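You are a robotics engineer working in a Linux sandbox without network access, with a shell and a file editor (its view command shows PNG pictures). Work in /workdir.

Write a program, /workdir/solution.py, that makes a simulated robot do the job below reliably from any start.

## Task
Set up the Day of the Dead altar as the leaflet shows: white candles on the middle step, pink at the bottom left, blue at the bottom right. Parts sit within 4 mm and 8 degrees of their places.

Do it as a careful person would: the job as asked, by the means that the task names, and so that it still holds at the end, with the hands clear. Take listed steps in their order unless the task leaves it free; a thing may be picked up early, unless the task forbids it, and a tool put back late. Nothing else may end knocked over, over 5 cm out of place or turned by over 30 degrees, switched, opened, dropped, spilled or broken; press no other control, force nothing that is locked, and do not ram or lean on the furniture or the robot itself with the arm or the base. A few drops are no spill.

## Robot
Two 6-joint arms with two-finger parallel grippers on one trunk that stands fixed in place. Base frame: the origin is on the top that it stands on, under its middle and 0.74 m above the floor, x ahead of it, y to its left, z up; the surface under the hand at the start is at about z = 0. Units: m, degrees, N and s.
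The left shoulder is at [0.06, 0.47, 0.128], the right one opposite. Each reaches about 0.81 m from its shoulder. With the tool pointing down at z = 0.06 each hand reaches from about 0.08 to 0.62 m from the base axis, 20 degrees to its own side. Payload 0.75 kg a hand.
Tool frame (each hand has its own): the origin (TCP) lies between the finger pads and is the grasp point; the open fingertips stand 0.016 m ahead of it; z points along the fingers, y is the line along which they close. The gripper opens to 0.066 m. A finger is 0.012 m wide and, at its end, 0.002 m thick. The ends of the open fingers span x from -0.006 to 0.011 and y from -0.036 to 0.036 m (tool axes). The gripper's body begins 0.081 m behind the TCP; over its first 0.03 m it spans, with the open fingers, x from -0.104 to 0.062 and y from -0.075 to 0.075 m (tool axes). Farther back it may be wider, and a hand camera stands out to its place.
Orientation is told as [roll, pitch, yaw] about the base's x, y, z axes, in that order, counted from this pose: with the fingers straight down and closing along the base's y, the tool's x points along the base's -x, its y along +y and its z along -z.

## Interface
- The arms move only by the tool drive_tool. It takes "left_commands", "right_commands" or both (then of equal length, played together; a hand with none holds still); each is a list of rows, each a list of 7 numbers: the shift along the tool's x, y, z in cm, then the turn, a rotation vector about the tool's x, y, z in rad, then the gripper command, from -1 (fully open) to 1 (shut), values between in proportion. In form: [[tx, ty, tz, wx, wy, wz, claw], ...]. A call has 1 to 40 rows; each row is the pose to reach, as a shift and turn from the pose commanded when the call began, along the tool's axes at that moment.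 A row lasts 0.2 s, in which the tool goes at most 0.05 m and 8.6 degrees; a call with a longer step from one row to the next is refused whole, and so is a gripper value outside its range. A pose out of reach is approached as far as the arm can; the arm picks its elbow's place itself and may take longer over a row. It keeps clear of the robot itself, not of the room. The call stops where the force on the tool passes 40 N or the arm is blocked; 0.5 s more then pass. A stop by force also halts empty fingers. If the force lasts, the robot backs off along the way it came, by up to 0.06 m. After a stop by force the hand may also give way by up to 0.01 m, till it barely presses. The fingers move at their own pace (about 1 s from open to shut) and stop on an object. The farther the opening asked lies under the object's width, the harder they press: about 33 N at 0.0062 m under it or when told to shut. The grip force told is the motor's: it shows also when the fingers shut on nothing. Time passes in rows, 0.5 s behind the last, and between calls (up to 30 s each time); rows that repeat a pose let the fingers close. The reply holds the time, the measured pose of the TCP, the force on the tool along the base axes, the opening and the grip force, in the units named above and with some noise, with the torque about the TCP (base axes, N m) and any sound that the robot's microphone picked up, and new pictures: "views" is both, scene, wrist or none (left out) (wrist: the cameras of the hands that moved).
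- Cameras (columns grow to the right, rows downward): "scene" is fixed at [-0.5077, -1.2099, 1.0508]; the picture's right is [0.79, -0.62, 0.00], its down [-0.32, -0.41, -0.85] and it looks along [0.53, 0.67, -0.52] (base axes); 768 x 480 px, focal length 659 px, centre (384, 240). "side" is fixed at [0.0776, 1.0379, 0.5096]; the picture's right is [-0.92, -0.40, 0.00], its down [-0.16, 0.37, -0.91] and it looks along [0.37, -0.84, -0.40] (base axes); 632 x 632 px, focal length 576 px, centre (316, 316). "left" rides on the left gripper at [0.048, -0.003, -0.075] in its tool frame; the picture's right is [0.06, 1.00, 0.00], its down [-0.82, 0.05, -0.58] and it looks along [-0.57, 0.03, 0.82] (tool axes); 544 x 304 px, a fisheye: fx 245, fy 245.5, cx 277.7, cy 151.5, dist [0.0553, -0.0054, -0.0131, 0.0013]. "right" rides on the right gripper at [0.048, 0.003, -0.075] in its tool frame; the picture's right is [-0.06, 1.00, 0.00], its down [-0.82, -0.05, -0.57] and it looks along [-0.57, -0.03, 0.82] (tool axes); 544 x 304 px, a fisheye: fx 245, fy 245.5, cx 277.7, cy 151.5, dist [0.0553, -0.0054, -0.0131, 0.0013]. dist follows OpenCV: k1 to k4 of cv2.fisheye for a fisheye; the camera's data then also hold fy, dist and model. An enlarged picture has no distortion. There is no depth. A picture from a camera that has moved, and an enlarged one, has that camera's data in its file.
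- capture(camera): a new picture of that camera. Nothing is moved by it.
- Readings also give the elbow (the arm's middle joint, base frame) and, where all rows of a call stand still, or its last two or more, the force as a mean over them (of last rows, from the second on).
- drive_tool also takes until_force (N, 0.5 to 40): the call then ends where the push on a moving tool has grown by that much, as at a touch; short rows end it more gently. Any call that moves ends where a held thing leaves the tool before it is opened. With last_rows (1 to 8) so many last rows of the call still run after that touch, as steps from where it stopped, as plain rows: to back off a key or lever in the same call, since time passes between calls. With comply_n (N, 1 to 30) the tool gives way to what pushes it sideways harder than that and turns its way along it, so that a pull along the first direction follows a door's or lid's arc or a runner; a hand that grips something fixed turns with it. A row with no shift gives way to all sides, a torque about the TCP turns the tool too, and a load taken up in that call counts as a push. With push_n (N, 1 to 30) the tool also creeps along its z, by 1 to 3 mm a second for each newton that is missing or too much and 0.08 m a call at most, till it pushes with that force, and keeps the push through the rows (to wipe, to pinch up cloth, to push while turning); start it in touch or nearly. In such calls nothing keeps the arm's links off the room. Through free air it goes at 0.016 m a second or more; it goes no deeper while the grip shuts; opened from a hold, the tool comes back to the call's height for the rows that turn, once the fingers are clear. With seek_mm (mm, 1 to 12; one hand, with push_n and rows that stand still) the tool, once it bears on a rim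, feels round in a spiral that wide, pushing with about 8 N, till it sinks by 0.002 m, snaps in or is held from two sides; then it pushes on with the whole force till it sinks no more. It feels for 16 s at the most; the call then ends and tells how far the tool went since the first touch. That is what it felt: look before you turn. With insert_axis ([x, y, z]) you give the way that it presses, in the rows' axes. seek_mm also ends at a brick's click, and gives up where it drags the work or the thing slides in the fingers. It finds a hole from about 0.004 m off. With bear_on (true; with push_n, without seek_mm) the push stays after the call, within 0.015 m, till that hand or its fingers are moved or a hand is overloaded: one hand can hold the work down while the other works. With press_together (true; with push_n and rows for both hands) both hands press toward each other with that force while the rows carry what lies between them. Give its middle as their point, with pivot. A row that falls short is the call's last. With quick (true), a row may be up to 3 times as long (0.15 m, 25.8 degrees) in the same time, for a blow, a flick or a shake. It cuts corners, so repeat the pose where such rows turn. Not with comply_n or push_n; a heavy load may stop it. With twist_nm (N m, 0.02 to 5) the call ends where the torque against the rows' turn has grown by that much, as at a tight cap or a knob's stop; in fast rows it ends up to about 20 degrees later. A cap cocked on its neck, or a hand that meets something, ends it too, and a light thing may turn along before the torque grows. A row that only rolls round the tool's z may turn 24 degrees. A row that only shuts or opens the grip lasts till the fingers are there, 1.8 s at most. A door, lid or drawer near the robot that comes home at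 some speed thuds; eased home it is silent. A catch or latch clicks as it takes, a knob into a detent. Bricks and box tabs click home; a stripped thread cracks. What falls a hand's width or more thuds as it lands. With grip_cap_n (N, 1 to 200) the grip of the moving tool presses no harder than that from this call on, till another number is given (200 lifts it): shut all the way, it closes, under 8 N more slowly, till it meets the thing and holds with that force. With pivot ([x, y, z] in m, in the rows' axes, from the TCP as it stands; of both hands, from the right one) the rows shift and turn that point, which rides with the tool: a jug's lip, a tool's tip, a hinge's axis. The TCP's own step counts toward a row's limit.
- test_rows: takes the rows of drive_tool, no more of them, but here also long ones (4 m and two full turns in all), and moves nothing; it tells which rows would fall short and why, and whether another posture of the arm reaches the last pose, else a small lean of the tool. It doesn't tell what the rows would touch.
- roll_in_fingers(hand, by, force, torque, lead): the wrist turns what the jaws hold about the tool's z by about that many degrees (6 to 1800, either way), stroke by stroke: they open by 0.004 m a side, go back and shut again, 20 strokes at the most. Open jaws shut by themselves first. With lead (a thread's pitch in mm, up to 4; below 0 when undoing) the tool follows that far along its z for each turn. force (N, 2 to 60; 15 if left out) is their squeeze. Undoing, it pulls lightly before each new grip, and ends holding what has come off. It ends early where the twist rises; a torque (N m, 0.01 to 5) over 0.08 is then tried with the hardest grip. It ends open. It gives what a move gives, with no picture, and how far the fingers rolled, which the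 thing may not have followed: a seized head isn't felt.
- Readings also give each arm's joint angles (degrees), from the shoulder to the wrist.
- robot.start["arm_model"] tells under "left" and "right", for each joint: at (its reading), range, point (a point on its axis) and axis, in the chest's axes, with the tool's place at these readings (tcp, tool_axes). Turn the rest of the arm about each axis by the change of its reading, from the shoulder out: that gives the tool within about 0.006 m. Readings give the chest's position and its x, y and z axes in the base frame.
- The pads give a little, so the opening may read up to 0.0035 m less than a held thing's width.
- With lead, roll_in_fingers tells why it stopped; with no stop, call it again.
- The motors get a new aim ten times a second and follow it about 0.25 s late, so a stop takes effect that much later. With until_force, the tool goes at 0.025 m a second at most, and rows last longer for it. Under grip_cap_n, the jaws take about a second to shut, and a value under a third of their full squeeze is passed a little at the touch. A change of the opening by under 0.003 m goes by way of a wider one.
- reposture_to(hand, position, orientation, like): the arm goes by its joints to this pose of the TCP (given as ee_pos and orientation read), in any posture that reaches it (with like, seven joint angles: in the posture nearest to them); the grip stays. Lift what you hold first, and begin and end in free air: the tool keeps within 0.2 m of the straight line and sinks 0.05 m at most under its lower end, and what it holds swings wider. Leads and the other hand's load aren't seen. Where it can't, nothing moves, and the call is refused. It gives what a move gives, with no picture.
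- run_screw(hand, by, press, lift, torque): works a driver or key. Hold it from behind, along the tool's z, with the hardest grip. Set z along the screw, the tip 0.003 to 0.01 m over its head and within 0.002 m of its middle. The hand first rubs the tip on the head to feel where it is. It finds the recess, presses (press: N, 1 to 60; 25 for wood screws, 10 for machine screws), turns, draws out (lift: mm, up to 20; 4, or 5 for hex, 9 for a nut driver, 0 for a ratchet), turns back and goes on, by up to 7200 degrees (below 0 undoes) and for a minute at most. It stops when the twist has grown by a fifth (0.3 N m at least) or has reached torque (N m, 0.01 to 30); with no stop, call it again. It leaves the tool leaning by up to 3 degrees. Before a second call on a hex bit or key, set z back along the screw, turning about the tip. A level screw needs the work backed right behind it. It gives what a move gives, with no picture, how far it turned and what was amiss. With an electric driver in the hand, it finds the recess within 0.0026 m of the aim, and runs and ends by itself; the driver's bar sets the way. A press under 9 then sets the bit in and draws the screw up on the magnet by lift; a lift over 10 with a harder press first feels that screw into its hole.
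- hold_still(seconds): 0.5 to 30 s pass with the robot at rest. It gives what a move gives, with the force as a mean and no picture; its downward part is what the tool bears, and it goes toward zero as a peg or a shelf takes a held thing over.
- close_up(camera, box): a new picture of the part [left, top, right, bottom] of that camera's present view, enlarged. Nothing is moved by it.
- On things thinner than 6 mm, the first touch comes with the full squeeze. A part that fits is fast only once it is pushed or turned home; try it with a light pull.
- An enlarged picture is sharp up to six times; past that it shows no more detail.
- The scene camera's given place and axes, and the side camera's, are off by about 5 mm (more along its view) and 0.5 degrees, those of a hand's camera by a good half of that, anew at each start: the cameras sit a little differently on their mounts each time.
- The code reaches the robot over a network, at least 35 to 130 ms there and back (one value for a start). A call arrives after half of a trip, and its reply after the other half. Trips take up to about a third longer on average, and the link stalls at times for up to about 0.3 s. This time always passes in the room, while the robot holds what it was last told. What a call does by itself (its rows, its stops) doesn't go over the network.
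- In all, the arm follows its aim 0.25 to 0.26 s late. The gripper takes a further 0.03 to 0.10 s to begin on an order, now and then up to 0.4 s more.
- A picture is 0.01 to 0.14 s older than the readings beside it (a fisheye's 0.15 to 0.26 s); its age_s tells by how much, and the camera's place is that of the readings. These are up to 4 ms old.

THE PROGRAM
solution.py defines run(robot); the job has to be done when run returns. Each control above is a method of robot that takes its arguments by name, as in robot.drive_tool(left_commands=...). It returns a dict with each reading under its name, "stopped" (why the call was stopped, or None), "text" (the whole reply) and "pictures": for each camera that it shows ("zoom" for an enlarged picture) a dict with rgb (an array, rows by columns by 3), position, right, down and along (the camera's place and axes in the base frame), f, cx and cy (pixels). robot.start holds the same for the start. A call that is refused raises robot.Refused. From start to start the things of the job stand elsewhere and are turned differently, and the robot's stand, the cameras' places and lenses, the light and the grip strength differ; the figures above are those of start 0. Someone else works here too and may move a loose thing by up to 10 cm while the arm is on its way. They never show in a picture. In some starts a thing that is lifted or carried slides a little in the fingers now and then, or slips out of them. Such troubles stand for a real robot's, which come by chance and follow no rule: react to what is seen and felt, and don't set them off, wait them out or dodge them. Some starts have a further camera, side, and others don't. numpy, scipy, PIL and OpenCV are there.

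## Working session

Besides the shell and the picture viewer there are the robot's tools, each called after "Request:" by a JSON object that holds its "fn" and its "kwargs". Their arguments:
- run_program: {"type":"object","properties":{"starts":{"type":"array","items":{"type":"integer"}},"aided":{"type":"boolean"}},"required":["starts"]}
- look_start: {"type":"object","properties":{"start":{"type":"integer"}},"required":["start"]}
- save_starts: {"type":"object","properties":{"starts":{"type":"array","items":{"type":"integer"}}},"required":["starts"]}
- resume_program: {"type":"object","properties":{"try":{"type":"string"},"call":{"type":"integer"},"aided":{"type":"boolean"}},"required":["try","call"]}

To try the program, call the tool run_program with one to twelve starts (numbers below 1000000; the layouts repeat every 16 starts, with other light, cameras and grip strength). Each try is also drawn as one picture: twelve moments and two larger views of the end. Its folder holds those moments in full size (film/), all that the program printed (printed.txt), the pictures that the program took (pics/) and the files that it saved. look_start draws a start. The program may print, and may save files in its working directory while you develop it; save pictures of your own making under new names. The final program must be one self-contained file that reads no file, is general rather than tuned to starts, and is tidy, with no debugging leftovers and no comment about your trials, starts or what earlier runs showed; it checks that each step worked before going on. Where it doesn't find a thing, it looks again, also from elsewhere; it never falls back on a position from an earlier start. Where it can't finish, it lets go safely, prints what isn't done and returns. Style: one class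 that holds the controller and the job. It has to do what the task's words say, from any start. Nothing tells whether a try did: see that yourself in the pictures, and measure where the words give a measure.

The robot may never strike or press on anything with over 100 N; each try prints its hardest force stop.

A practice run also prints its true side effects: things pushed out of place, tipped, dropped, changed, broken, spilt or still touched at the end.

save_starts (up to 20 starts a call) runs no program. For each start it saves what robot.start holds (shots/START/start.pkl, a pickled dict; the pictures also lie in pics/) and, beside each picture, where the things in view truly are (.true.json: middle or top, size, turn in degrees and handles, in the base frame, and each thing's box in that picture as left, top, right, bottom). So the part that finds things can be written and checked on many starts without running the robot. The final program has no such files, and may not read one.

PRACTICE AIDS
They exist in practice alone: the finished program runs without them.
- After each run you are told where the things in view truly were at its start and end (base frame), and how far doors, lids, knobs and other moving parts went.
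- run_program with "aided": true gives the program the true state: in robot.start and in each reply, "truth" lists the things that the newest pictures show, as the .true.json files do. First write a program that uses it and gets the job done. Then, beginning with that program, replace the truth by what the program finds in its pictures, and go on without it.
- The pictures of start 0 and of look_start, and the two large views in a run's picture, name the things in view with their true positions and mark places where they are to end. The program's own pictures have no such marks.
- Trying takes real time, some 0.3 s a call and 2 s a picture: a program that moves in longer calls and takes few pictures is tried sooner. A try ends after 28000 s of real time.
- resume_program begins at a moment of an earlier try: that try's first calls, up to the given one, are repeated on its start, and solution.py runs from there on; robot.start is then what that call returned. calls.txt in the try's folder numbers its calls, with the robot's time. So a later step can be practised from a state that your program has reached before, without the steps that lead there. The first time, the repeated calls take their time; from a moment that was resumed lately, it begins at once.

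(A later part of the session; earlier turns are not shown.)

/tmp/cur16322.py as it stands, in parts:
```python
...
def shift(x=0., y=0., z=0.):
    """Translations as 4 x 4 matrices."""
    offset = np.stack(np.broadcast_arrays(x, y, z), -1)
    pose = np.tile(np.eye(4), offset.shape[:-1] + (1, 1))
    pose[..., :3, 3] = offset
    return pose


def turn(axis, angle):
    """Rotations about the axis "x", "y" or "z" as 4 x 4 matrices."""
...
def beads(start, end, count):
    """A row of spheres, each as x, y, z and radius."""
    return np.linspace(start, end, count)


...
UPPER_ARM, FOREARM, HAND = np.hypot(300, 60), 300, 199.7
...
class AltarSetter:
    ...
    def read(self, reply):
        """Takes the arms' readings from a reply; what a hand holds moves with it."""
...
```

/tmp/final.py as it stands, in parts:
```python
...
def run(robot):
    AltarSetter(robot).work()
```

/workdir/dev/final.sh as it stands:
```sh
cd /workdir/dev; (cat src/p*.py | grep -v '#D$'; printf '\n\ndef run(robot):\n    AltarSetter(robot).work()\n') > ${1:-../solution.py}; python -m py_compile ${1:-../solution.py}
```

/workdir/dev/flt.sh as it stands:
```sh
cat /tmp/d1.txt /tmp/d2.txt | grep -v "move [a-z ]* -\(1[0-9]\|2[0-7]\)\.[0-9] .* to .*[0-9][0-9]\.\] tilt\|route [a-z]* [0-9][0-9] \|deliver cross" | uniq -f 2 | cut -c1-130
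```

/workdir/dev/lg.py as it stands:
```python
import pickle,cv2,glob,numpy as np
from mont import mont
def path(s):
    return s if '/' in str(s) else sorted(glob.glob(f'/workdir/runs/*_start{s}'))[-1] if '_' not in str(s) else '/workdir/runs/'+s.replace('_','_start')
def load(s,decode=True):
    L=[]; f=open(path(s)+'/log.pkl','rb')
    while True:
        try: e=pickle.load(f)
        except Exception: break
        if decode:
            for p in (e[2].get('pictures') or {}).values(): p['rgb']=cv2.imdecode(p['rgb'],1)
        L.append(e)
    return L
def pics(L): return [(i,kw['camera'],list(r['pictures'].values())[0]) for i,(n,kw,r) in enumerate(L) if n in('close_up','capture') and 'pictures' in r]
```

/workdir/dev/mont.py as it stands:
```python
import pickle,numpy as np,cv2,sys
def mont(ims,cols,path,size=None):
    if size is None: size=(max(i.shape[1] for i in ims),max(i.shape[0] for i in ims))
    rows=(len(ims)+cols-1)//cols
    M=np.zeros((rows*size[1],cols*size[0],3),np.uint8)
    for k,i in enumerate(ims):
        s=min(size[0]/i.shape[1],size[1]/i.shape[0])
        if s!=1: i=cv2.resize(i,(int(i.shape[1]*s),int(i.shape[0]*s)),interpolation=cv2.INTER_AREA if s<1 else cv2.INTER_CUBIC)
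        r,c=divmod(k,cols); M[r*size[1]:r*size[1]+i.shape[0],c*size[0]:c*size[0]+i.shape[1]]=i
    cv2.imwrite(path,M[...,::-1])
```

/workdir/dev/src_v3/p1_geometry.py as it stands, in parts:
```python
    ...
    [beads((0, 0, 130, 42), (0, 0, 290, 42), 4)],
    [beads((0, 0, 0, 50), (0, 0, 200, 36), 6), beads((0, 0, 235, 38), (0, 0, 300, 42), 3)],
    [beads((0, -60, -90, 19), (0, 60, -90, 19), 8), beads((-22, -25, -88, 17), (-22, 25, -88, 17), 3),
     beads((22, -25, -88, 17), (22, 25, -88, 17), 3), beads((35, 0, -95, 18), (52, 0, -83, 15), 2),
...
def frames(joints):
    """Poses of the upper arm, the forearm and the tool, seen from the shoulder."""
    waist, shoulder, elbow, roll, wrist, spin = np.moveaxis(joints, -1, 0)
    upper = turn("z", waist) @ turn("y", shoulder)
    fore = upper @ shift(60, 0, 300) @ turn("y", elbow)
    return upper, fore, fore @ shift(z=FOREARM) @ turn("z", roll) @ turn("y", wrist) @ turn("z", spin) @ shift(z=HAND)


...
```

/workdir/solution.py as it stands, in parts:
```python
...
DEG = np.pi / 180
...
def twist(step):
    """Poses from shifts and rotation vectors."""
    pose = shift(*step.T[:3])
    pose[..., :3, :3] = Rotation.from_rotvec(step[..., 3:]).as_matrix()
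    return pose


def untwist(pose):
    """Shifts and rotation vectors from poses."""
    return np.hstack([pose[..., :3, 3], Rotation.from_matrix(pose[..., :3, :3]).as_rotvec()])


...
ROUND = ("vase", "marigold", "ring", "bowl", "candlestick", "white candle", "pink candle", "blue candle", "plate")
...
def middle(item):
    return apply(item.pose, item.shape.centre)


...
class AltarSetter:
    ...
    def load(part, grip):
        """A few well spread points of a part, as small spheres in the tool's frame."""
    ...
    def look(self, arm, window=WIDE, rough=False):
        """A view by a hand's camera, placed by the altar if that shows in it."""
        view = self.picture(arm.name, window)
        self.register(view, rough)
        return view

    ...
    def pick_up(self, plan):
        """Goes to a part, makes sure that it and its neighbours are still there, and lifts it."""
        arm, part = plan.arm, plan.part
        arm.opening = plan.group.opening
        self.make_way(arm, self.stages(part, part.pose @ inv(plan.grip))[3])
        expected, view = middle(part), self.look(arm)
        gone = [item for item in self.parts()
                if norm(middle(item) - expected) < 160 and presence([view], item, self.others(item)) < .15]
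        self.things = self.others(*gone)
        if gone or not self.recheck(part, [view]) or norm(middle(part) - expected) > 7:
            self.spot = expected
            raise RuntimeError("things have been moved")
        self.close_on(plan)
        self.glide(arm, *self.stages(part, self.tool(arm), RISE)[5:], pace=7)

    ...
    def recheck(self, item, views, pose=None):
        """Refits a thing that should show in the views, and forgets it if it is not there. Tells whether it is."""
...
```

View /tmp/fo.png

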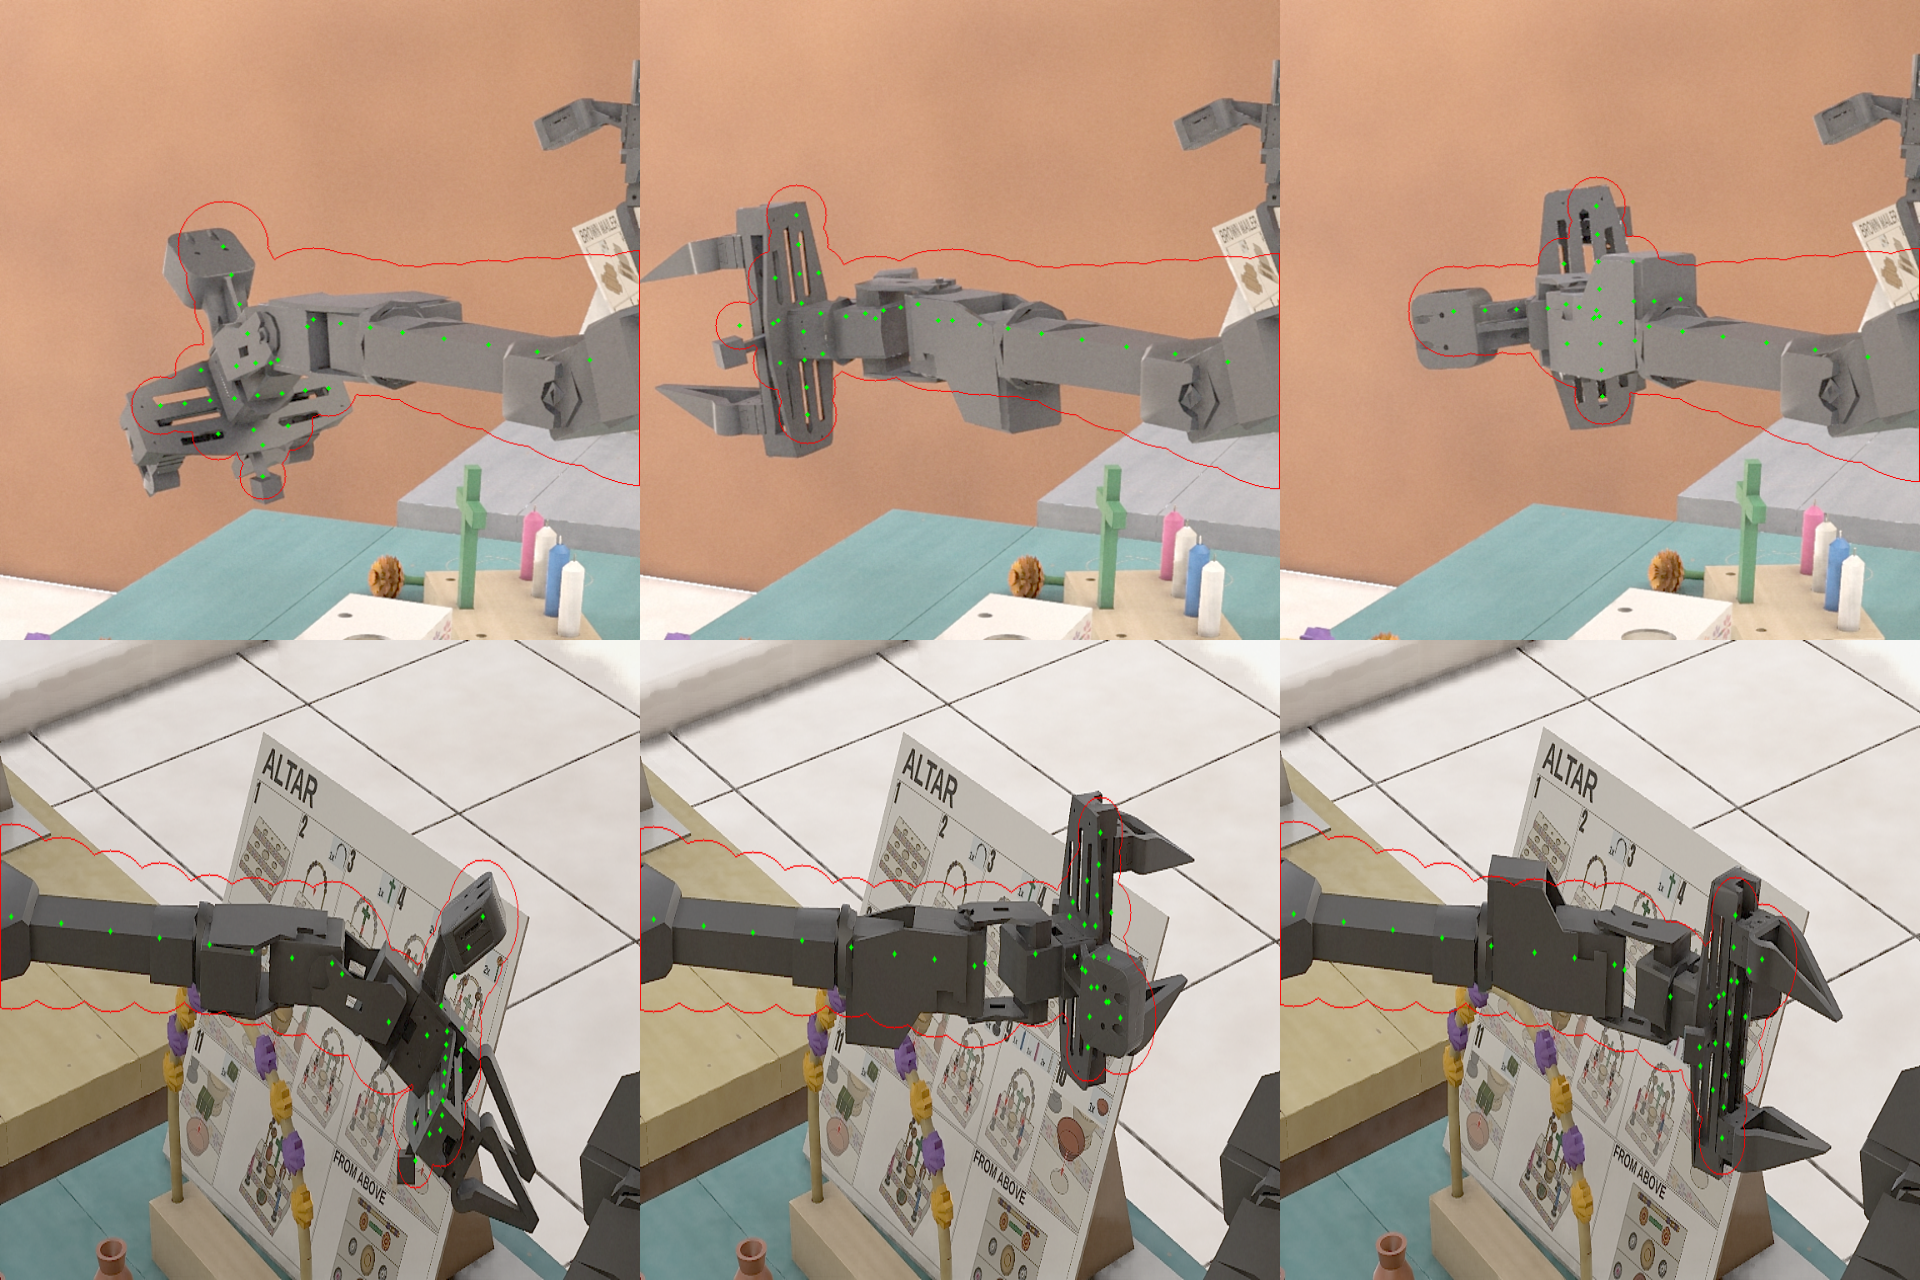

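```bash
cd /workdir/dev; cp -r src src_v4; grep -n "frames(" src/*.py | cut -c1-140; cat all.sh; cat final.sh; python - <<'E'
import glob
def rep(a,b):
    n=0
    for f in glob.glob('src/p*.py'):
        s=open(f).read()
        if a in s: n+=s.count(a); open(f,'w').write(s.replace(a,b))
    assert n==1,(n,a)
rep("""    [beads((0, 0, 0, 50), (0, 0, 200, 36), 6), beads((0, 0, 235, 38), (0, 0, 300, 42), 3)],
""","""    [beads((0, 0, 0, 50), (0, 0, 200, 36), 6), beads((0, -30, 222, 35), (0, -15, 265, 33), 3),
     beads((0, 0, 235, 38), (0, 0, 300, 42), 3)],
""")
rep("""    fore = upper @ shift(60, 0, 300) @ turn("y", elbow)
    return upper, fore, fore @ shift(z=FOREARM) @ turn("z", roll) @ turn("y", wrist) @ turn("z", spin) @ shift(z=HAND)
""","""    fore = upper @ shift(60, 0, 300) @ turn("y", elbow) @ turn("z", roll)
    return upper, fore, fore @ shift(z=FOREARM) @ turn("y", wrist) @ turn("z", spin) @ shift(z=HAND)
""")
E
ls -d ../runs/*start327; cat ../runs/*start327/printed.txt | cut -c1-200; nproc; python - <<'E'
import glob
L=[l.split() for l in open(glob.glob('/workdir/runs/*start327/calls.txt')[0])]
t0=0; out=[]; run=[]
for l in L:
    n,t,k=int(l[0]),float(l[1]),l[3]
    if k=='reposture_to': print(n,end=' ')
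    if k=='close_up':
        if run: out.append('['+' '.join(run)+']'); run=[]
        out.append(f'P{n}')
    else: run.append(('R' if k!='drive_tool' else '')+'%.1f'%(t-t0))
    t0=t
print([out[max(i-3,0):i+2] for i,o in enumerate(out) if 'R' in o])
E
```

```text
src/p1_geometry.py:305:def frames(joints):
src/p1_geometry.py:314:    return frames(joints)[2]
src/p3_motion.py:93:        poses = [arm.base @ pose for pose in frames(joints)]
src/p3_motion.py:124:        upper, fore, tool = [apply(arm.base @ pose, group[:, :3]) for pose, group in zip(frames(joints), groups)]
cd /workdir/dev
(for s in 16 17 18 19 20 21 22 23; do timeout 100 python dry.py $s; done > /tmp/d1.txt 2>&1) &
for s in 24 25 26 27 28 29 30 31; do timeout 100 python dry.py $s; done > /tmp/d2.txt 2>&1; wait; sh flt.sh
cd /workdir/dev; (cat src/p*.py | grep -v '#D$'; printf '\n\ndef run(robot):\n    AltarSetter(robot).work()\n') > ${1:-../solution.py}; python -m py_compile ${1:-../solution.py}
../runs/034_start327
../runs/035_start327
../runs/036_start327
Setback: things have been moved
Setback: the right arm stopped: stopped in row 5 (right hand): the force on the tool passed its limit at 40 N (the readings are from after the stop); the commanded pose is now the measured one
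The altar is set up.
time: 599.8
left_ee_pos: [0.3563, 0.1174, 0.2589]
left_orientation: [34.8, -20.8, -138.5]
left_wrist_force: [0.3, -0.1, 0.0]
left_mean force: [0.45, -0.23, -0.28]
left_wrist_torque: [-0.01, 0.0, 0.01]
left_width: 0.0658
left_grasp_force: 0.1
left_joint angles: [40.9, -1.8, 0.0, 95.1, 26.3, 55.2, -100.2]
left_elbow: [0.0981, 0.437, 0.43]
right_ee_pos: [0.3762, -0.0541, 0.0774]
right_orientation: [-0.7, -33.3, 1.9]
right_wrist_force: [7.3, 8.0, -7.2]
right_mean force: [7.42, 8.53, -7.82]
right_wrist_torque: [0.46, -0.15, 0.26]
right_width: 0.0266
right_grasp_force: 0.0
right_joint angles: [63.5, 27.2, 0.0, 87.1, -36.5, 55.1, 80.3]
right_elbow: [0.1449, -0.2998, 0.3678]
right joints allow a turn about the tool's z of: [90.0, -250.0]
chest position: [-0.0, -0.0002, 0.1281]
chest axes: [[1.0, 0.0, -0.0001], [0.0, 1.0, 0.0], [0.0001, 0.0, 1.0]]
time: 601.4
left_ee_pos: [0.3563, 0.1175, 0.2589]
left_orientation: [34.8, -20.7, -138.6]
left_wrist_force: [1.4, -1.0, 1.2]
left_wrist_torque: [0.07, 0.07, -0.06]
left_width: 0.0658
left_grasp_force: 0.0
left_joint angles: [40.9, -1.8, 0.0, 95.1, 26.3, 55.2, -100.2]
left_elbow: [0.098, 0.437, 0.4301]
right_ee_pos: [0.3734, -0.0548, 0.083]
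right_orientation: [-0.7, -33.2, 1.7]
right_wrist_force: [-2.0, -2.8, 1.5]
right_wrist_torque: [-0.09, 0.05, -0.07]
right_width: 0.0252
right_grasp_force: 0.1
right_joint angles: [63.8, 26.4, 0.0, 87.2, -36.2, 55.9, 80.2]
right_elbow: [0.1421, -0.302, 0.3701]
right joints allow a turn about the tool's z of: [90.0, -250.0]
chest position: [-0.0, -0.0002, 0.1281]
chest axes: [[1.0, 0.0, 0.0], [0.0, 1.0, 0.0], [0.0, 0.0, 1.0]]
stops so far: 1, the hardest at 40 N
stopped in row 5 (right hand): the force on the tool passed its limit at 40 N (the readings are from after the stop); the commanded pose is now the measured one
2
1 3 6 8 181 183 234 236 238 496 498 [['[R0.8 1.7 R0.8 1.7 2.6 R0.9 2.7 R0.8 6.1]', 'P10'], ['P175', '[6.4 9.8 1.0]', 'P179', '[4.5 R0.9 4.7 R0.9 6.3]', 'P185'], ['[4.0 2.9 1.0 1.0 2.1 3.0]', 'P227', 'P228', '[3.4 1.0 2.1 2.0 1.6 R0.8 5.5 R0.9 6.1 R0.8 5.6]', 'P240'], ['[3.0 2.0 2.1 3.6]', 'P493', 'P494', '[4.0 R0.9 5.7 R0.9 6.5]', 'P500']]
```

```bash
cd /workdir/dev; cat flt.sh; cat dry.py | head -50; (for s in 16 17 18 19 20 21 22 23; do timeout 400 python - $s < dry.py; done > /tmp/d1.txt 2>&1) & cd /workdir/dev; for s in 24 25 26 27 28 29 30 31; do timeout 400 python - $s < dry.py; done > /tmp/d2.txt 2>&1; wait; sh flt.sh | cut -c1-200 | head -90
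```

```text
cat /tmp/d1.txt /tmp/d2.txt | grep -v "move [a-z ]* -\(1[0-9]\|2[0-7]\)\.[0-9] .* to .*[0-9][0-9]\.\] tilt\|route [a-z]* [0-9][0-9] \|deliver cross" | uniq -f 2 | cut -c1-130
# kinematic dry run: python dry.py layouts...
import dv
from dv import *
def setup(s,verbose=True):
    A=world(s); A.floor=0; A.views=[]; A.rows=0; A.pics=0
    class Refused(Exception): pass
    def note(A,*a):
        if verbose and a[0].split()[0] in('move','deliver','TROUBLE','UNDONE','back','route'): print('%4.0f %5.0f'%(time.process_time(),A.rows*.2),*['%.1f'%x if isinstance(x,float) else np.round(x) if isinstance(x,np.ndarray) else x for x in a],flush=True)
    A.robot=Record(Refused=Refused,note=note)
    for arm in A.arms: arm.reading=arm.aim=HOME-arm.offsets; arm.lead=np.zeros(6); arm.command=arm.aim; arm.width=66; arm.held=None; arm.opening=66; arm.play=16
    def sync():
        for a in A.arms:
            if a.held: a.held.pose=A.tool(a)@a.grip
    def drive(arm,commands,**o):
        c=np.vstack([arm.command,commands]); st=untwist(inv(forward(c[:-1]))@forward(c[1:]))
        if norm(st[:,:3],axis=1).max()>50 or norm(st[:,3:],axis=1).max()>8.6*DEG: print('LONG ROW',norm(st[:,:3],axis=1).max(),norm(st[:,3:],axis=1).max()/DEG)
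        A.rows+=len(commands)+3; arm.command=commands[-1]; arm.reading=arm.aim; arm.width=arm.opening or arm.want; sync()
    A.drive=drive
    co=A.close_on
    def close_on(plan): plan.arm.want=plan.group.width-1; co(plan); plan.arm.fresh=plan.part.pose[2,3]<10
    A.close_on=close_on
    def look(*a,**k): A.pics+=1; return Record(pose=A.tool(a[0])@a[0].mount)
    A.look=look; A.best_views=lambda v,i:v
    def land(arm,points,places,depth_,tol): A.glide(arm,shift(z=-6-3*len(points))@A.tool(arm)); A.rows+=15
    A.land=land
    def loc(views,item,others,spread,pivot,far=1):
        item.info=0
        for arm in A.arms:
            if arm.held is item and arm.fresh and item.kind=='marigold' and os.environ.get('TURN'): arm.fresh=False; item.pose=pivot@shift(-2.5,0,-5)@turn('y',12*DEG)@inv(pivot)@item.pose
        return 1.
    dv.locate=loc; dv.presence=lambda *a:1
    for kind, base, spot, depth in LEAFLET:
        base = base and A.tasks[base]
        A.tasks.append(Record(kind=kind, base=base, goal=(base.goal if base else A.altar.pose) @ shift(*spot), depth=depth, slack=5 if depth<10 else 1.5, tries=0, settled=False))
    return A
if __name__=='__main__':
    for s in sys.argv[1:]:
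        print('=====',s); A=setup(int(s)); A.clear_back(); A.carry_on()
===== 16
  17     0 back marigold [665. -42.  14.]
  20     0 move marigold right -33.5 [665. -42.  14.] to [120.  47.   5.] tilt 130.0 open 25
Traceback (most recent call last):
  File "<stdin>", line 38, in <module>
  File "/tmp/cur16372.py", line 1744, in clear_back
    self.attempt(self.park, part, self.tasks[last[part.kind]])
    ~~~~~~~~~~~~^^^^^^^^^^^^^^^^^^^^^^^^^^^^^^^^^^^^^^^^^^^^^^
  File "/tmp/cur16372.py", line 1796, in attempt
    action(*arguments)
  File "/tmp/cur16372.py", line 1583, in park
    self.move(*max(options, key=lambda option: option[0])[1:])
    ~~~~~~~~~^^^^^^^^^^^^^^^^^^^^^^^^^^^^^^^^^^^^^^^^^^^^^^^^^
  File "/tmp/cur16372.py", line 1545, in move
    self.post_watch(arm, part, task, plan.place, self.stages(part, part.pose @ inv(plan.grip), RISE)[[3, 0, 6]])
    ~~~~~~~~~~~~~~~^^^^^^^^^^^^^^^^^^^^^^^^^^^^^^^^^^^^^^^^^^^^^^^^^^^^^^^^^^^^^^^^^^^^^^^^^^^^^^^^^^^^^^^^^^^^^
  File "/tmp/cur16372.py", line 1383, in post_watch
    self.travel(watcher, self.vantage(watcher, points, distances, 50, [eye], ghosts, part))
    ~~~~~~~~~~~^^^^^^^^^^^^^^^^^^^^^^^^^^^^^^^^^^^^^^^^^^^^^^^^^^^^^^^^^^^^^^^^^^^^^^^^^^^^
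  File "/tmp/cur16372.py", line 895, in travel
    self.anchor(arm)
  File "/tmp/cur16372.py", line 854, in anchor
    self.read(self.robot.reposture_to(hand=arm.name, position=(pose[:3, 3] / 1000).tolist(),
              ^^^^^^^^^^^^^^^^^^^^^^^
AttributeError: 'types.SimpleNamespace' object has no attribute 'reposture_to'
===== 17
Traceback (most recent call last):
  File "<stdin>", line 38, in <module>
  File "/tmp/cur16376.py", line 1850, in carry_on
    self.attempt(self.advance, task)
  File "/tmp/cur16376.py", line 1796, in attempt
    action(*arguments)
  File "/tmp/cur16376.py", line 1778, in advance
    self.move(plan, task)
  File "/tmp/cur16376.py", line 1545, in move
    self.post_watch(arm, part, task, plan.place, self.stages(part, part.pose @ inv(plan.grip), RISE)[[3, 0, 6]])
    ~~~~~~~~~~~~~~~^^^^^^^^^^^^^^^^^^^^^^^^^^^^^^^^^^^^^^^^^^^^^^^^^^^^^^^^^^^^^^^^^^^^^^^^^^^^^^^^^^^^^^^^^^^^^
  File "/tmp/cur16376.py", line 1383, in post_watch
    self.travel(watcher, self.vantage(watcher, points, distances, 50, [eye], ghosts, part))
    ~~~~~~~~~~~^^^^^^^^^^^^^^^^^^^^^^^^^^^^^^^^^^^^^^^^^^^^^^^^^^^^^^^^^^^^^^^^^^^^^^^^^^^^
  File "/tmp/cur16376.py", line 895, in travel
    self.anchor(arm)
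  File "/tmp/cur16376.py", line 854, in anchor
    self.read(self.robot.reposture_to(hand=arm.name, position=(pose[:3, 3] / 1000).tolist(),
              ^^^^^^^^^^^^^^^^^^^^^^^
AttributeError: 'types.SimpleNamespace' object has no attribute 'reposture_to'
===== 18
  19     0 back ring [601.  -1.   9.]
  25     0 move ring right -27.1 [601.  -1.   9.] to [120.  80.  -1.] tilt 36.7 open 28
Traceback (most recent call last):
  File "<stdin>", line 38, in <module>
  File "/tmp/cur16380.py", line 1744, in clear_back
    self.attempt(self.park, part, self.tasks[last[part.kind]])
    ~~~~~~~~~~~~^^^^^^^^^^^^^^^^^^^^^^^^^^^^^^^^^^^^^^^^^^^^^^
  File "/tmp/cur16380.py", line 1796, in attempt
    action(*arguments)
  File "/tmp/cur16380.py", line 1583, in park
    self.move(*max(options, key=lambda option: option[0])[1:])
    ~~~~~~~~~^^^^^^^^^^^^^^^^^^^^^^^^^^^^^^^^^^^^^^^^^^^^^^^^^
  File "/tmp/cur16380.py", line 1545, in move
    self.post_watch(arm, part, task, plan.place, self.stages(part, part.pose @ inv(plan.grip), RISE)[[3, 0, 6]])
    ~~~~~~~~~~~~~~~^^^^^^^^^^^^^^^^^^^^^^^^^^^^^^^^^^^^^^^^^^^^^^^^^^^^^^^^^^^^^^^^^^^^^^^^^^^^^^^^^^^^^^^^^^^^^
  File "/tmp/cur16380.py", line 1383, in post_watch
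    self.travel(watcher, self.vantage(watcher, points, distances, 50, [eye], ghosts, part))
    ~~~~~~~~~~~^^^^^^^^^^^^^^^^^^^^^^^^^^^^^^^^^^^^^^^^^^^^^^^^^^^^^^^^^^^^^^^^^^^^^^^^^^^^
  File "/tmp/cur16380.py", line 895, in travel
    self.anchor(arm)
  File "/tmp/cur16380.py", line 854, in anchor
    self.read(self.robot.reposture_to(hand=arm.name, position=(pose[:3, 3] / 1000).tolist(),
              ^^^^^^^^^^^^^^^^^^^^^^^
AttributeError: 'types.SimpleNamespace' object has no attribute 'reposture_to'
===== 19
  16     0 back ring [497. 174.   9.]
  22     0 move ring left -16.3 [497. 174.   9.] to [120. 120.  -1.] tilt 0.0 open 28
Traceback (most recent call last):
  File "<stdin>", line 38, in <module>
  File "/tmp/cur16384.py", line 1744, in clear_back
    self.attempt(self.park, part, self.tasks[last[part.kind]])
    ~~~~~~~~~~~~^^^^^^^^^^^^^^^^^^^^^^^^^^^^^^^^^^^^^^^^^^^^^^
  File "/tmp/cur16384.py", line 1796, in attempt
    action(*arguments)
  File "/tmp/cur16384.py", line 1583, in park
    self.move(*max(options, key=lambda option: option[0])[1:])
    ~~~~~~~~~^^^^^^^^^^^^^^^^^^^^^^^^^^^^^^^^^^^^^^^^^^^^^^^^^
  File "/tmp/cur16384.py", line 1545, in move
    self.post_watch(arm, part, task, plan.place, self.stages(part, part.pose @ inv(plan.grip), RISE)[[3, 0, 6]])
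    ~~~~~~~~~~~~~~~^^^^^^^^^^^^^^^^^^^^^^^^^^^^^^^^^^^^^^^^^^^^^^^^^^^^^^^^^^^^^^^^^^^^^^^^^^^^^^^^^^^^^^^^^^^^^
  File "/tmp/cur16384.py", line 1383, in post_watch
    self.travel(watcher, self.vantage(watcher, points, distances, 50, [eye], ghosts, part))
    ~~~~~~~~~~~^^^^^^^^^^^^^^^^^^^^^^^^^^^^^^^^^^^^^^^^^^^^^^^^^^^^^^^^^^^^^^^^^^^^^^^^^^^^
```

```bash
cd /workdir/dev; sed -i 's/^    A.drive=drive$/    A.drive=drive; A.anchor=lambda arm:setattr(arm,"adrift",False)/' dry.py; (for s in 16 17 18 19 20 21 22 23; do timeout 400 python - $s < dry.py; done > /tmp/d1.txt 2>&1) & cd /workdir/dev; for s in 24 25 26 27 28 29 30 31; do timeout 400 python - $s < dry.py; done > /tmp/d2.txt 2>&1; wait; sh flt.sh | cut -c1-120 | head -120; grep -c "move tamal" /tmp/d1.txt /tmp/d2.txt
```

```text
Still running in the background as job /tmp/bash_jobs.1000/d8c7c1bea64f (pid 16421).
```

```bash
cat /tmp/bash_jobs.1000/d8c7c1bea64f/stdout | cut -c12-110 | grep -v "^back\|move.*-[12][0-9]\.[0-9] " ; grep -h "move tamal\|=====\|TROUBLE\|UNDONE\|Setback" /tmp/d1.txt /tmp/d2.txt | cut -c1-60 | tr '\n' '|' | tr -s ' '; echo; sed -n '/===== 21/,/===== 22/p' /tmp/d1.txt | cut -c1-110
```

```text
move marigold right -33.5 [665. -42.  14.] to [120.  47.   5.] tilt 130.0 open 25
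move ring left -31.4 [598. 130.   9.] to [373.  72.  59.] tilt 30.0 open 28
move tamal left -32.9 [223. 429.  13.] to [278.  72.  37.] tilt 18.0 open 50
UNDONE []

   route left 153 [30. 26.]
   route left 158 [22. 20.]
UNDONE []

move marigold right -31.7 [ 678. -278.   14.] to [450. 140. 103.] tilt 90.0 open 25
move tamal left -30.3 [438. 293.  14.] to [278.  70.  37.] tilt 0.0 open 66
UNDONE []

move marigold right -36.4 [ 305. -351.   15.] to [396. 192. 103.] tilt 80.0 open 17
   route left 104 [21. 20.]
UNDONE []

move marigold right -37.0 [448. -96.  31.] to [ 27. 160.   5.] tilt 53.3 open 17
move tamal left -44.9 [565. 135.  11.] to [140.  20.  -0.] tilt 25.3 open 50
   route left 135 [24. 29.]
UNDONE []

UNDONE []

UNDONE []

move marigold right -30.1 [ 564. -194.   13.] to [453. -99. 103.] tilt 100.0 open 25
UNDONE []

UNDONE []

move marigold right -30.4 [ 581. -169.   13.] to [453. 144. 103.] tilt 90.0 open 25
move marigold right -39.0 [ 533. -107.   12.] to [454.   4. 103.] tilt 100.0 open 25
UNDONE []

UNDONE []

move tamal right -76.2 [603.  -4.  11.] to [140.  60.  -0.] tilt 37.8 open 66
UNDONE []

UNDONE []

UNDONE []

move ring right -30.4 [548. -17.   9.] to [326.  25.  59.] tilt 40.0 open 28
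UNDONE []

UNDONE []
:9
:9
===== 16| 89 813 move tamal left -32.9 [223. 429. 13.] to [278. | 90 886 UNDONE []|===== 17| 76 705 move tamal left -24.6 [203. 226. 11.] to [181. | 78 778 UNDONE []|===== 18| 101 785 move tamal left -30.3 [438. 293. 14.] to [278. | 102 861 UNDONE []|===== 19| 101 800 move tamal left -23.1 [104. 305. 13.] to [225. 1| 102 876 UNDONE []|===== 20| 28 40 move tamal left -44.9 [565. 135. 11.] to [140. | 101 846 move tamal left -21.4 [140. 20. 12.] to [284. 1| 101 920 UNDONE []|===== 21| 64 736 move tamal left -23.9 [283. 322. 12.] to [231. 1| 65 806 UNDONE []|===== 22| 105 860 move tamal left -23.1 [195. 574. 14.] to [234. 1| 107 952 UNDONE []|===== 23| 83 745 move tamal left -19.5 [251. 321. 13.] to [281. -| 84 827 UNDONE []|===== 24| 81 827 move tamal left -19.4 [301. 497. 13.] to [134. 1| 83 903 UNDONE []|===== 25| 74 751 move tamal left -22.5 [327. 386. 12.] to [281. | 75 825 UNDONE []|===== 26| 94 771 move tamal left -19.4 [354. 346. 13.] to [281. -| 95 850 UNDONE []|===== 27| 29 0 move tamal right -76.2 [603. -4. 11.] to [140. | 106 783 move tamal right -19.6 [140. 60. 12.] to [282. | 107 853 UNDONE []|===== 28| 98 799 move tamal left -22.7 [339. 375. 12.] to [281. | 99 877 UNDONE []|===== 29| 102 866 move tamal left -21.1 [296. 605. 11.] to [281. 1| 104 945 UNDONE []|===== 30| 64 737 move tamal left -20.3 [240. 233. 13.] to [231. | 65 811 UNDONE []|===== 31| 88 757 move tamal left -19.7 [368. 574. 12.] to [284. | 89 836 UNDONE []|
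===== 21
  21     0 move arch left -14.9 [482. 476. 116.] to [441. 123.  58.] tilt 31.5 open 27
  22    42 move cross right -23.9 [ 576. -123.   83.] by the other hand
  25    87 deliver cross left [411. 123.  58.]
  27   112 move vase left -17.3 [210. 526.  29.] to [403. 193.  91.] tilt 40.0 open 60
  27   115    route left 43 [26. 29.]
  30   160 move vase left -18.1 [399. 341.  29.] to [403.  53.  91.] tilt 40.0 open 60
  33   209 move marigold left -22.0 [ 204. -125.   14.] to [403. 193. 103.] tilt 70.0 open 25
  34   252 move marigold right -18.4 [ 191. -246.   15.] to [403.  53. 103.] tilt 70.0 open 25
  37   296 move ring left -22.8 [134. 262.  10.] to [326. 122.  59.] tilt 10.0 open 28
  38   330 move bowl right -15.2 [ 312. -365.   21.] to [326. 122.  67.] tilt 30.7 open 22
  44   380 move candlestick left -13.0 [384. 578.  23.] to [326. 217.  59.] tilt 10.0 open 46
  49   419 move candlestick left -13.0 [384. 433.  22.] to [326.  27.  59.] tilt 10.0 open 46
  51   458 move candlestick left -13.8 [165. 365.  23.] to [231. 257.  27.] tilt 20.0 open 46
  53   497 move candlestick left -20.1 [500. 278.  23.] to [231. -13.  27.] tilt 30.0 open 46
  56   536 move white candle right -23.7 [ 500. -141.   53.] to [326. 217.  81.] tilt 60.0 open 34
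  57   574 move white candle right -14.6 [509. -41.  53.] to [326.  27.  81.] tilt 30.0 open 34
  59   617 move pink candle right -21.9 [ 495. -191.   52.] to [231. 257.  49.] tilt 60.0 open 34
  60   660 move blue candle right -13.2 [504. -91.  52.] to [231. -13.  49.] tilt 20.0 open 34
  63   702 move plate right -21.9 [ 333. -142.   12.] to [231. 122.  27.] tilt 41.0 open 20
  64   736 move tamal left -23.9 [283. 322.  12.] to [231. 122.  37.] tilt 30.0 open 50
  65   806 UNDONE []
===== 22
```

```bash
cd /workdir; sed -n 505,585p solution.py; sed -n 1075,1078p solution.py; sed -n 1376,1384p solution.py; sed -n 1627,1637p solution.py; python - <<'E'
import json,numpy as np
from scipy.spatial.transform import Rotation as R
def P(f):
    j=json.load(open(f)); return np.array(j['position'])*1000,np.stack([j['right'],j['down'],j['along']],1)
a,b=P('/workdir/runs/045_start421/pics/353_zoom.json'),P('/workdir/runs/046_start421/pics/357_zoom.json')
np.set_printoptions(precision=2,suppress=True)
print(a,b,sep='\n')
E
```

```text
def scatter(item, reach, step, yaws):
    """Poses of a thing shifted over the table and turned about its middle."""
    x, y, yaw = combos(*[np.arange(-reach, reach + 1, step)] * 2, np.array(yaws) * DEG)
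    pivot = shift(*middle(item))
    return shift(x, y) @ pivot @ turn("z", yaw) @ inv(pivot) @ item.pose


def jiggle(item, spread, pivot):
    """Random poses of a thing, by about spread (shifts and degrees in pivot's frame) from its own."""
    steps = np.random.default_rng(0).normal(size=(1500, 6)) * spread * np.repeat([1, DEG], 3)
    return pivot @ twist(steps * np.linspace(0, 1.3, len(steps))[:, None]) @ inv(pivot) @ item.pose


def match(view, item, others, reach):
    """Seeks the picture's edges within reach of a thing's outline. Each one found is a plane through the camera."""
    points, pixels, normals, colours = outline(view, item, others)
    if len(points) < 8:
        return None
    grain = np.median(project(view, apply(item.pose, points))[1]) / view.focal
    stride = max(.5, reach / grain / 40)
    steps = np.arange(-8 - int(max(reach / grain, 2) / stride), 1) * stride
    steps = np.r_[steps, -steps[-2::-1]]
    spots, aside = pixels[:, None] + normals[:, None] * steps[:, None], normals[:, None, ::-1] * (1, -1)
    rgb = np.mean([sample(view.rgb, spots + aside * side) for side in (-1, 0, 1)], 0)
    own = share(view, rgb, colours[:, None])
    own = (own[:, :-3] + own[:, 3:]) / 2
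    slope = norm(rgb[:, 8:-4] + rgb[:, 7:-5] - rgb[:, 5:-7] - rgb[:, 4:-8], axis=2)
    before, peak, after = slope[:, :-2], slope[:, 1:-1], slope[:, 2:]
    score = ((peak >= before) & (peak > after)) * peak / (peak + 25) * (own[:, :-11] - .8 * own[:, 11:])
    rows, best = np.arange(len(points)), (score * np.exp(-(steps[7:-7] / steps[-1]) ** 2)).argmax(1)
    before, peak, after = before[rows, best], peak[rows, best], after[rows, best]
    offset = steps[7:-7][best] + stride / 2 * (before - after) / np.minimum(before - 2 * peak + after, -1e-6)
    found = score[rows, best] > .1
    edge, aside = (pixels + normals * offset[:, None])[found], aside[found, 0]
    planes = unit(np.cross(rays(view, edge + aside), rays(view, edge)))
    rough = np.where(np.isin(colours[found], (ORANGE, PURPLE)), 1.1, item.shape.rough)
    return Record(points=points[found], planes=planes, levels=planes @ view.pose[:3, 3], sought=len(points),
                  noise=np.hypot(.4 * grain, rough), weight=np.full(found.sum(), 1 / (3 + len(points) / 60)))


def fit(views, item, others, spread, reaches=(6, 3, 1.5), pivot=None):
    """Moves a thing onto its outline in the views, by about spread (shifts and degrees in pivot's frame) at the most.

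    Returns the share of the outline that the pictures bear out, and the covariance of the move.
    """
    stiffness = np.diag((np.multiply(spread, (1, 1, 1, DEG, DEG, DEG))) ** -2)
    pivot = shift(*item.pose[:3, 3]) if pivot is None else pivot
    start, step = inv(pivot) @ item.pose, np.zeros(6)
    for reach in reaches:
        matches = [found for found in (match(view, item, others, reach) for view in views) if found]
        if sum(found.sought for found in matches) < 20:
            return np.nan, inv(stiffness)
        points, planes, levels, noise, weight = [np.concatenate([getattr(found, name) for found in matches])
                                                 for name in ("points", "planes", "levels", "noise", "weight")]
        planes, levels = planes @ pivot[:3, :3], levels - planes @ pivot[:3, 3]
        for scale in np.linspace(reach / 2, reach / 5, 5):
            placed = apply(twist(step) @ start, points)
            error = dot(placed, planes) - levels
            rates = np.c_[planes, np.cross(placed - step[:3], planes)]
            weighted = rates.T * weight / noise ** 2 / (1 + error ** 2 / (scale ** 2 + noise ** 2)) ** 2
            information = weighted @ rates + stiffness * (1 + scale ** 2)
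            step -= np.linalg.solve(information, weighted @ error + stiffness @ step * (1 + scale ** 2))
        item.pose = pivot @ twist(step) @ start
    return (np.abs(error) < .5 + 2 * noise).sum() / sum(found.sought for found in matches), inv(information)


def locate(views, item, others, spread, pivot, far=True):
    """Fits a thing where it is supposed to be, and in doubt also from farther off. Returns how well it fits."""
    start, tried = item.pose, []
    for stretch in (1, 2.5, 4, 8)[:4 if far else 2]:
        item.pose = start
        for size in (stretch, stretch / 3) if stretch > 3 else ():
            item.pose = search(views, item, jiggle(item, np.multiply(spread, size), pivot), 1 + size / 3, others)
        reaches = (8, 3, 1.5, 1) if stretch == 2.5 else (3, 1.5, 1)
        quality = fit(views, item, others, np.multiply(spread, min(stretch, 2.5)), reaches, pivot)[0]
        tried.append((np.nan_to_num(quality) - .04 * np.log2(stretch), quality, item.pose))
        if not tried[-1][0] < .8 or np.isnan(tried[0][1]):
            break
    _, quality, item.pose = max(tried, key=lambda entry: entry[0])
    return quality

    def leeway(item, reach):
        """By how much a resting thing may differ from its supposed pose."""
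        return (reach, reach, 1.5, .5, .5, 10) if item.pose[2, 2] > .99 else (reach, reach, 10, 12, 12, 12)

    def make_way(self, arm, tool):
        """Travels to a tool pose, if need be after sending the other arm home. Tells whether it was sent."""
        with suppress(LookupError):
            self.travel(arm, self.reach(arm, tool)[0])
            return False
        self.travel(self.other(arm), HOME)
        self.travel(arm, self.reach(arm, tool)[0])
        return True

    def recheck(self, item, views, pose=None):
        """Refits a thing that should show in the views, and forgets it if it is not there. Tells whether it is."""
        item.pose = item.pose if pose is None else pose
        standing = item.pose[2, 2] > .99 and item.pose[2, 3] < 9
        spread = (1.5, 1.5, .3, .2, .2, 2) if standing else (1.5, 1.5, 1.5, 1.5, 1.5, 2)
        quality = locate(views, item, self.others(item), spread, shift(*middle(item)), far=item.kind != "white candle")
        quality = credit(views, item, self.others(item), quality)
        if quality < .3:
            self.things = self.others(item)
        return not quality < .3

(array([500.3, 273. , 205. ]), array([[ 0.69,  0.69,  0.21],
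       [ 0.72, -0.67, -0.17],
       [ 0.02,  0.27, -0.96]]))
(array([508.9, 279.2, 167.5]), array([[ 0.99,  0.14,  0.11],
       [ 0.16, -0.95, -0.26],
       [ 0.06,  0.28, -0.96]]))
```

View /workdir/runs/045_start421/pics/353_zoom.png

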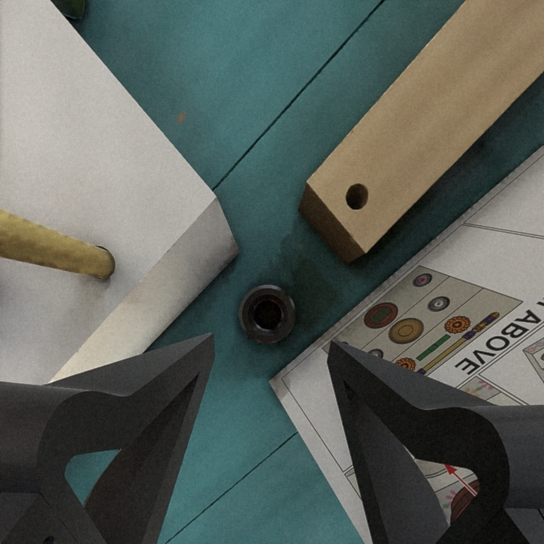

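```bash
cd /workdir; grep -n "ROUND" solution.py | cut -c1-150; sed -n 243,260p solution.py; sed -n 1234,1252p solution.py; sed -n 1660,1676p solution.py; grep -n "locate(" solution.py | cut -c1-140; python - <<'E'
import glob,numpy as np
N=0;B=[]
for f in sorted(glob.glob('/workdir/runs/04[345]_*/calls.txt')):
    L=[l.split() for l in open(f)]; t=np.array([float(l[1]) for l in L]); d=np.diff(t,prepend=0); k=[l[3][0] for l in L]
    for i in range(60,len(L)-4):
        if ''.join(k[i-1:i+4])=='dcddd' and 1.8<d[i+2]<2.7 and 3.8<d[i+3]<4.3 and d[i+1]>3.3:
            N+=1
            if d[i+1]>4.05: B.append((f[-13:-10],i+2,round(d[i+1],1)))
print(N,len(B),B)
E
```

```text
202:ROUND = ("vase", "marigold", "ring", "bowl", "candlestick", "white candle", "pink candle", "blue candle", "plate")
250:    return turn("z", around(24 if kind in ROUND else 2))
1090:            turns = 1 if standing and kind in ROUND else int(np.pi * form.radius / step)
1541:        yaws = around(1 if part.kind in ROUND and abs(rest[2, 2]) > .99 else 4)
1652:        angle = np.arccos(min(turned[2], 1) if part.kind in ROUND and part.kind != "ring" else
def family(kind):
    """A kind without its colour."""
    return kind.split()[-1]


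def symmetries(kind):
    """The turns that leave a kind of part as it is."""
    return turn("z", around(24 if kind in ROUND else 2))


@cache
def rests(kind):
    """The poses in which a kind of thing can rest over the origin, the usual one first."""
    form = SHAPES[kind]
    poses = turn("y", around(360)) @ shift(*-form.centre)
    heights = -apply(poses, form.corners)[..., 2].min(1)
    dips = np.flatnonzero(np.all([heights <= np.roll(heights, step) for step in range(-12, 13)], 0))
    dips = dips[dips <= (170 if kind in ("ring", "tamal") else 180)]
    def grasps(kind, play, awkward=False):
        """The ways in which a hand can hold a part, in groups of one width: tool poses in the part's frame.

        For a part that lies awkwardly they come in finer steps.
        """
        groups, skin = [], cKDTree(SHAPES[kind].skin)
        tilts = np.arange(-170, 190, 10 / 3 if awkward else 10)
        swivels = (0, -10, 10) if awkward and family(kind) not in HOLES else [0]
        for point, yaw, slants, width, bite, handicap in GRASPS[family(kind)]:
            swivel, slant, tilt, flip = np.radians(combos(swivels, slants, tilts, (0, 180) if point[1] else [0]))
            tools = (turn("z", swivel) @ shift(*point) @ turn("z", yaw * DEG) @ turn("x", slant) @ turn("y", tilt)
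                     @ turn("z", flip) @ DOWN @ shift(-PADS[0], 0, bite - 16))
            opening = min(width + play, OPEN)
            hand = hand_beads(opening)
            tools = tools[(skin.query(apply(tools, hand[:, :3]))[0] - hand[:, 3]).min(1) > 1]
            groups.append(Record(tools=symmetries(kind)[:, None] @ tools, cost=handicap + (16 - play) / 2, width=width,
                                 opening=opening, awkward=awkward))
        return groups

    def review(self, spot):
        """Looks at a place from several sides, and brings what is known of the things around it up to date."""
        views, free = [], sorted((arm for arm in self.arms if not arm.held), key=lambda arm: -arm.side * spot[1])
        self.go_home()
        for arm, slopes in zip(free[:1] + free[-1:], ((10, 45), (45,))):
            for slope in slopes:
                with suppress(LookupError):
                    eyes = [view.pose[:3, 3] for view in views]
                    views.append(self.look_from(arm, self.vantage(arm, spot[None], (340, 400, 480), slope, eyes)))
            self.travel(arm, HOME)
        for item in self.supports()[1:] + sorted(self.parts(), key=lambda part: -middle(part)[2]):
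            if any(task.base and self.occupant(task.base) is item and self.done(task) for task in self.tasks):
                continue  # the part on top of it sits well and hides it
            if norm(middle(item) - spot) < 250 and np.isfinite(presence(views, item, self.others(item))):
                self.recheck(item, self.best_views(views, item))
        self.restock(views, spot[:2] - 260, spot[:2] + 260)

571:def locate(views, item, others, spread, pivot, far=True):
1398:            quality = locate(views, item, self.others(part), (1.2, .4, 1.2, 1, 2.2, 1), pads)
1632:        quality = locate(views, item, self.others(item), spread, shift(*middle(item)), far=item.kind != "white candle")
702 1 [('414', 307, np.float64(4.5))]
```

```bash
cd /workdir/dev; python - <<'E'
import glob
def rep(a,b):
    n=0
    for f in glob.glob('src/p*.py'):
        s=open(f).read()
        if a in s: n+=s.count(a); open(f,'w').write(s.replace(a,b))
    assert n==1,(n,a)
rep("""    _, quality, item.pose = max(tried, key=lambda entry: entry[0])
""","""    _, quality, item.pose = max(tried, key=lambda entry: entry[0])
    if item.kind in ROUND:  # no picture shows a spin about its axis, and a planned grasp must not follow one
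        item.pose = item.pose @ turn("z", -untwist(inv(start) @ item.pose)[5])
""")
rep("""        expected, view = middle(part), self.look(arm)
""","""        planned, expected, view = part.pose, middle(part), self.look(arm)
""")
rep("""        if gone or not self.recheck(part, [view]) or norm(middle(part) - expected) > 7:
""","""        there = not gone and self.recheck(part, [view]) and norm(middle(part) - expected) <= 7
        if not there or norm(untwist(inv(planned) @ part.pose)[3:]) > 10 * DEG:
""")
E
sh final.sh; cp ../solution.py final_v5.py; diff final_v4.py final_v5.py; awk 'length>120' ../solution.py | wc -l; python - <<'E'
from dv import *
s=twist(np.r_[10,20,30,.3,1.2,.5]); p=s@twist(np.r_[1,1,0,.02,.01,0])@turn('z',.65)
q=p@turn('z',-untwist(inv(s)@p)[5]); print(untwist(inv(s)@q).round(3)*100, (q-p)[:3,2:])
E
```

```text
280c280,281
<     [beads((0, 0, 0, 50), (0, 0, 200, 36), 6), beads((0, 0, 235, 38), (0, 0, 300, 42), 3)],
---
>     [beads((0, 0, 0, 50), (0, 0, 200, 36), 6), beads((0, -30, 222, 35), (0, -15, 265, 33), 3),
>      beads((0, 0, 235, 38), (0, 0, 300, 42), 3)],
309,310c310,311
<     fore = upper @ shift(60, 0, 300) @ turn("y", elbow)
<     return upper, fore, fore @ shift(z=FOREARM) @ turn("z", roll) @ turn("y", wrist) @ turn("z", spin) @ shift(z=HAND)
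---
>     fore = upper @ shift(60, 0, 300) @ turn("y", elbow) @ turn("z", roll)
>     return upper, fore, fore @ shift(z=FOREARM) @ turn("y", wrist) @ turn("z", spin) @ shift(z=HAND)
583a585,586
>     if item.kind in ROUND:  # no picture shows a spin about its axis, and a planned grasp must not follow one
>         item.pose = item.pose @ turn("z", -untwist(inv(start) @ item.pose)[5])
1437c1440
<         expected, view = middle(part), self.look(arm)
---
>         planned, expected, view = part.pose, middle(part), self.look(arm)
1441c1444,1445
<         if gone or not self.recheck(part, [view]) or norm(middle(part) - expected) > 7:
---
>         there = not gone and self.recheck(part, [view]) and norm(middle(part) - expected) <= 7
>         if not there or norm(untwist(inv(planned) @ part.pose)[3:]) > 10 * DEG:
0
[100. 100.   0.   2.   1.   0.] [[0. 0.]
 [0. 0.]
 [0. 0.]]
```

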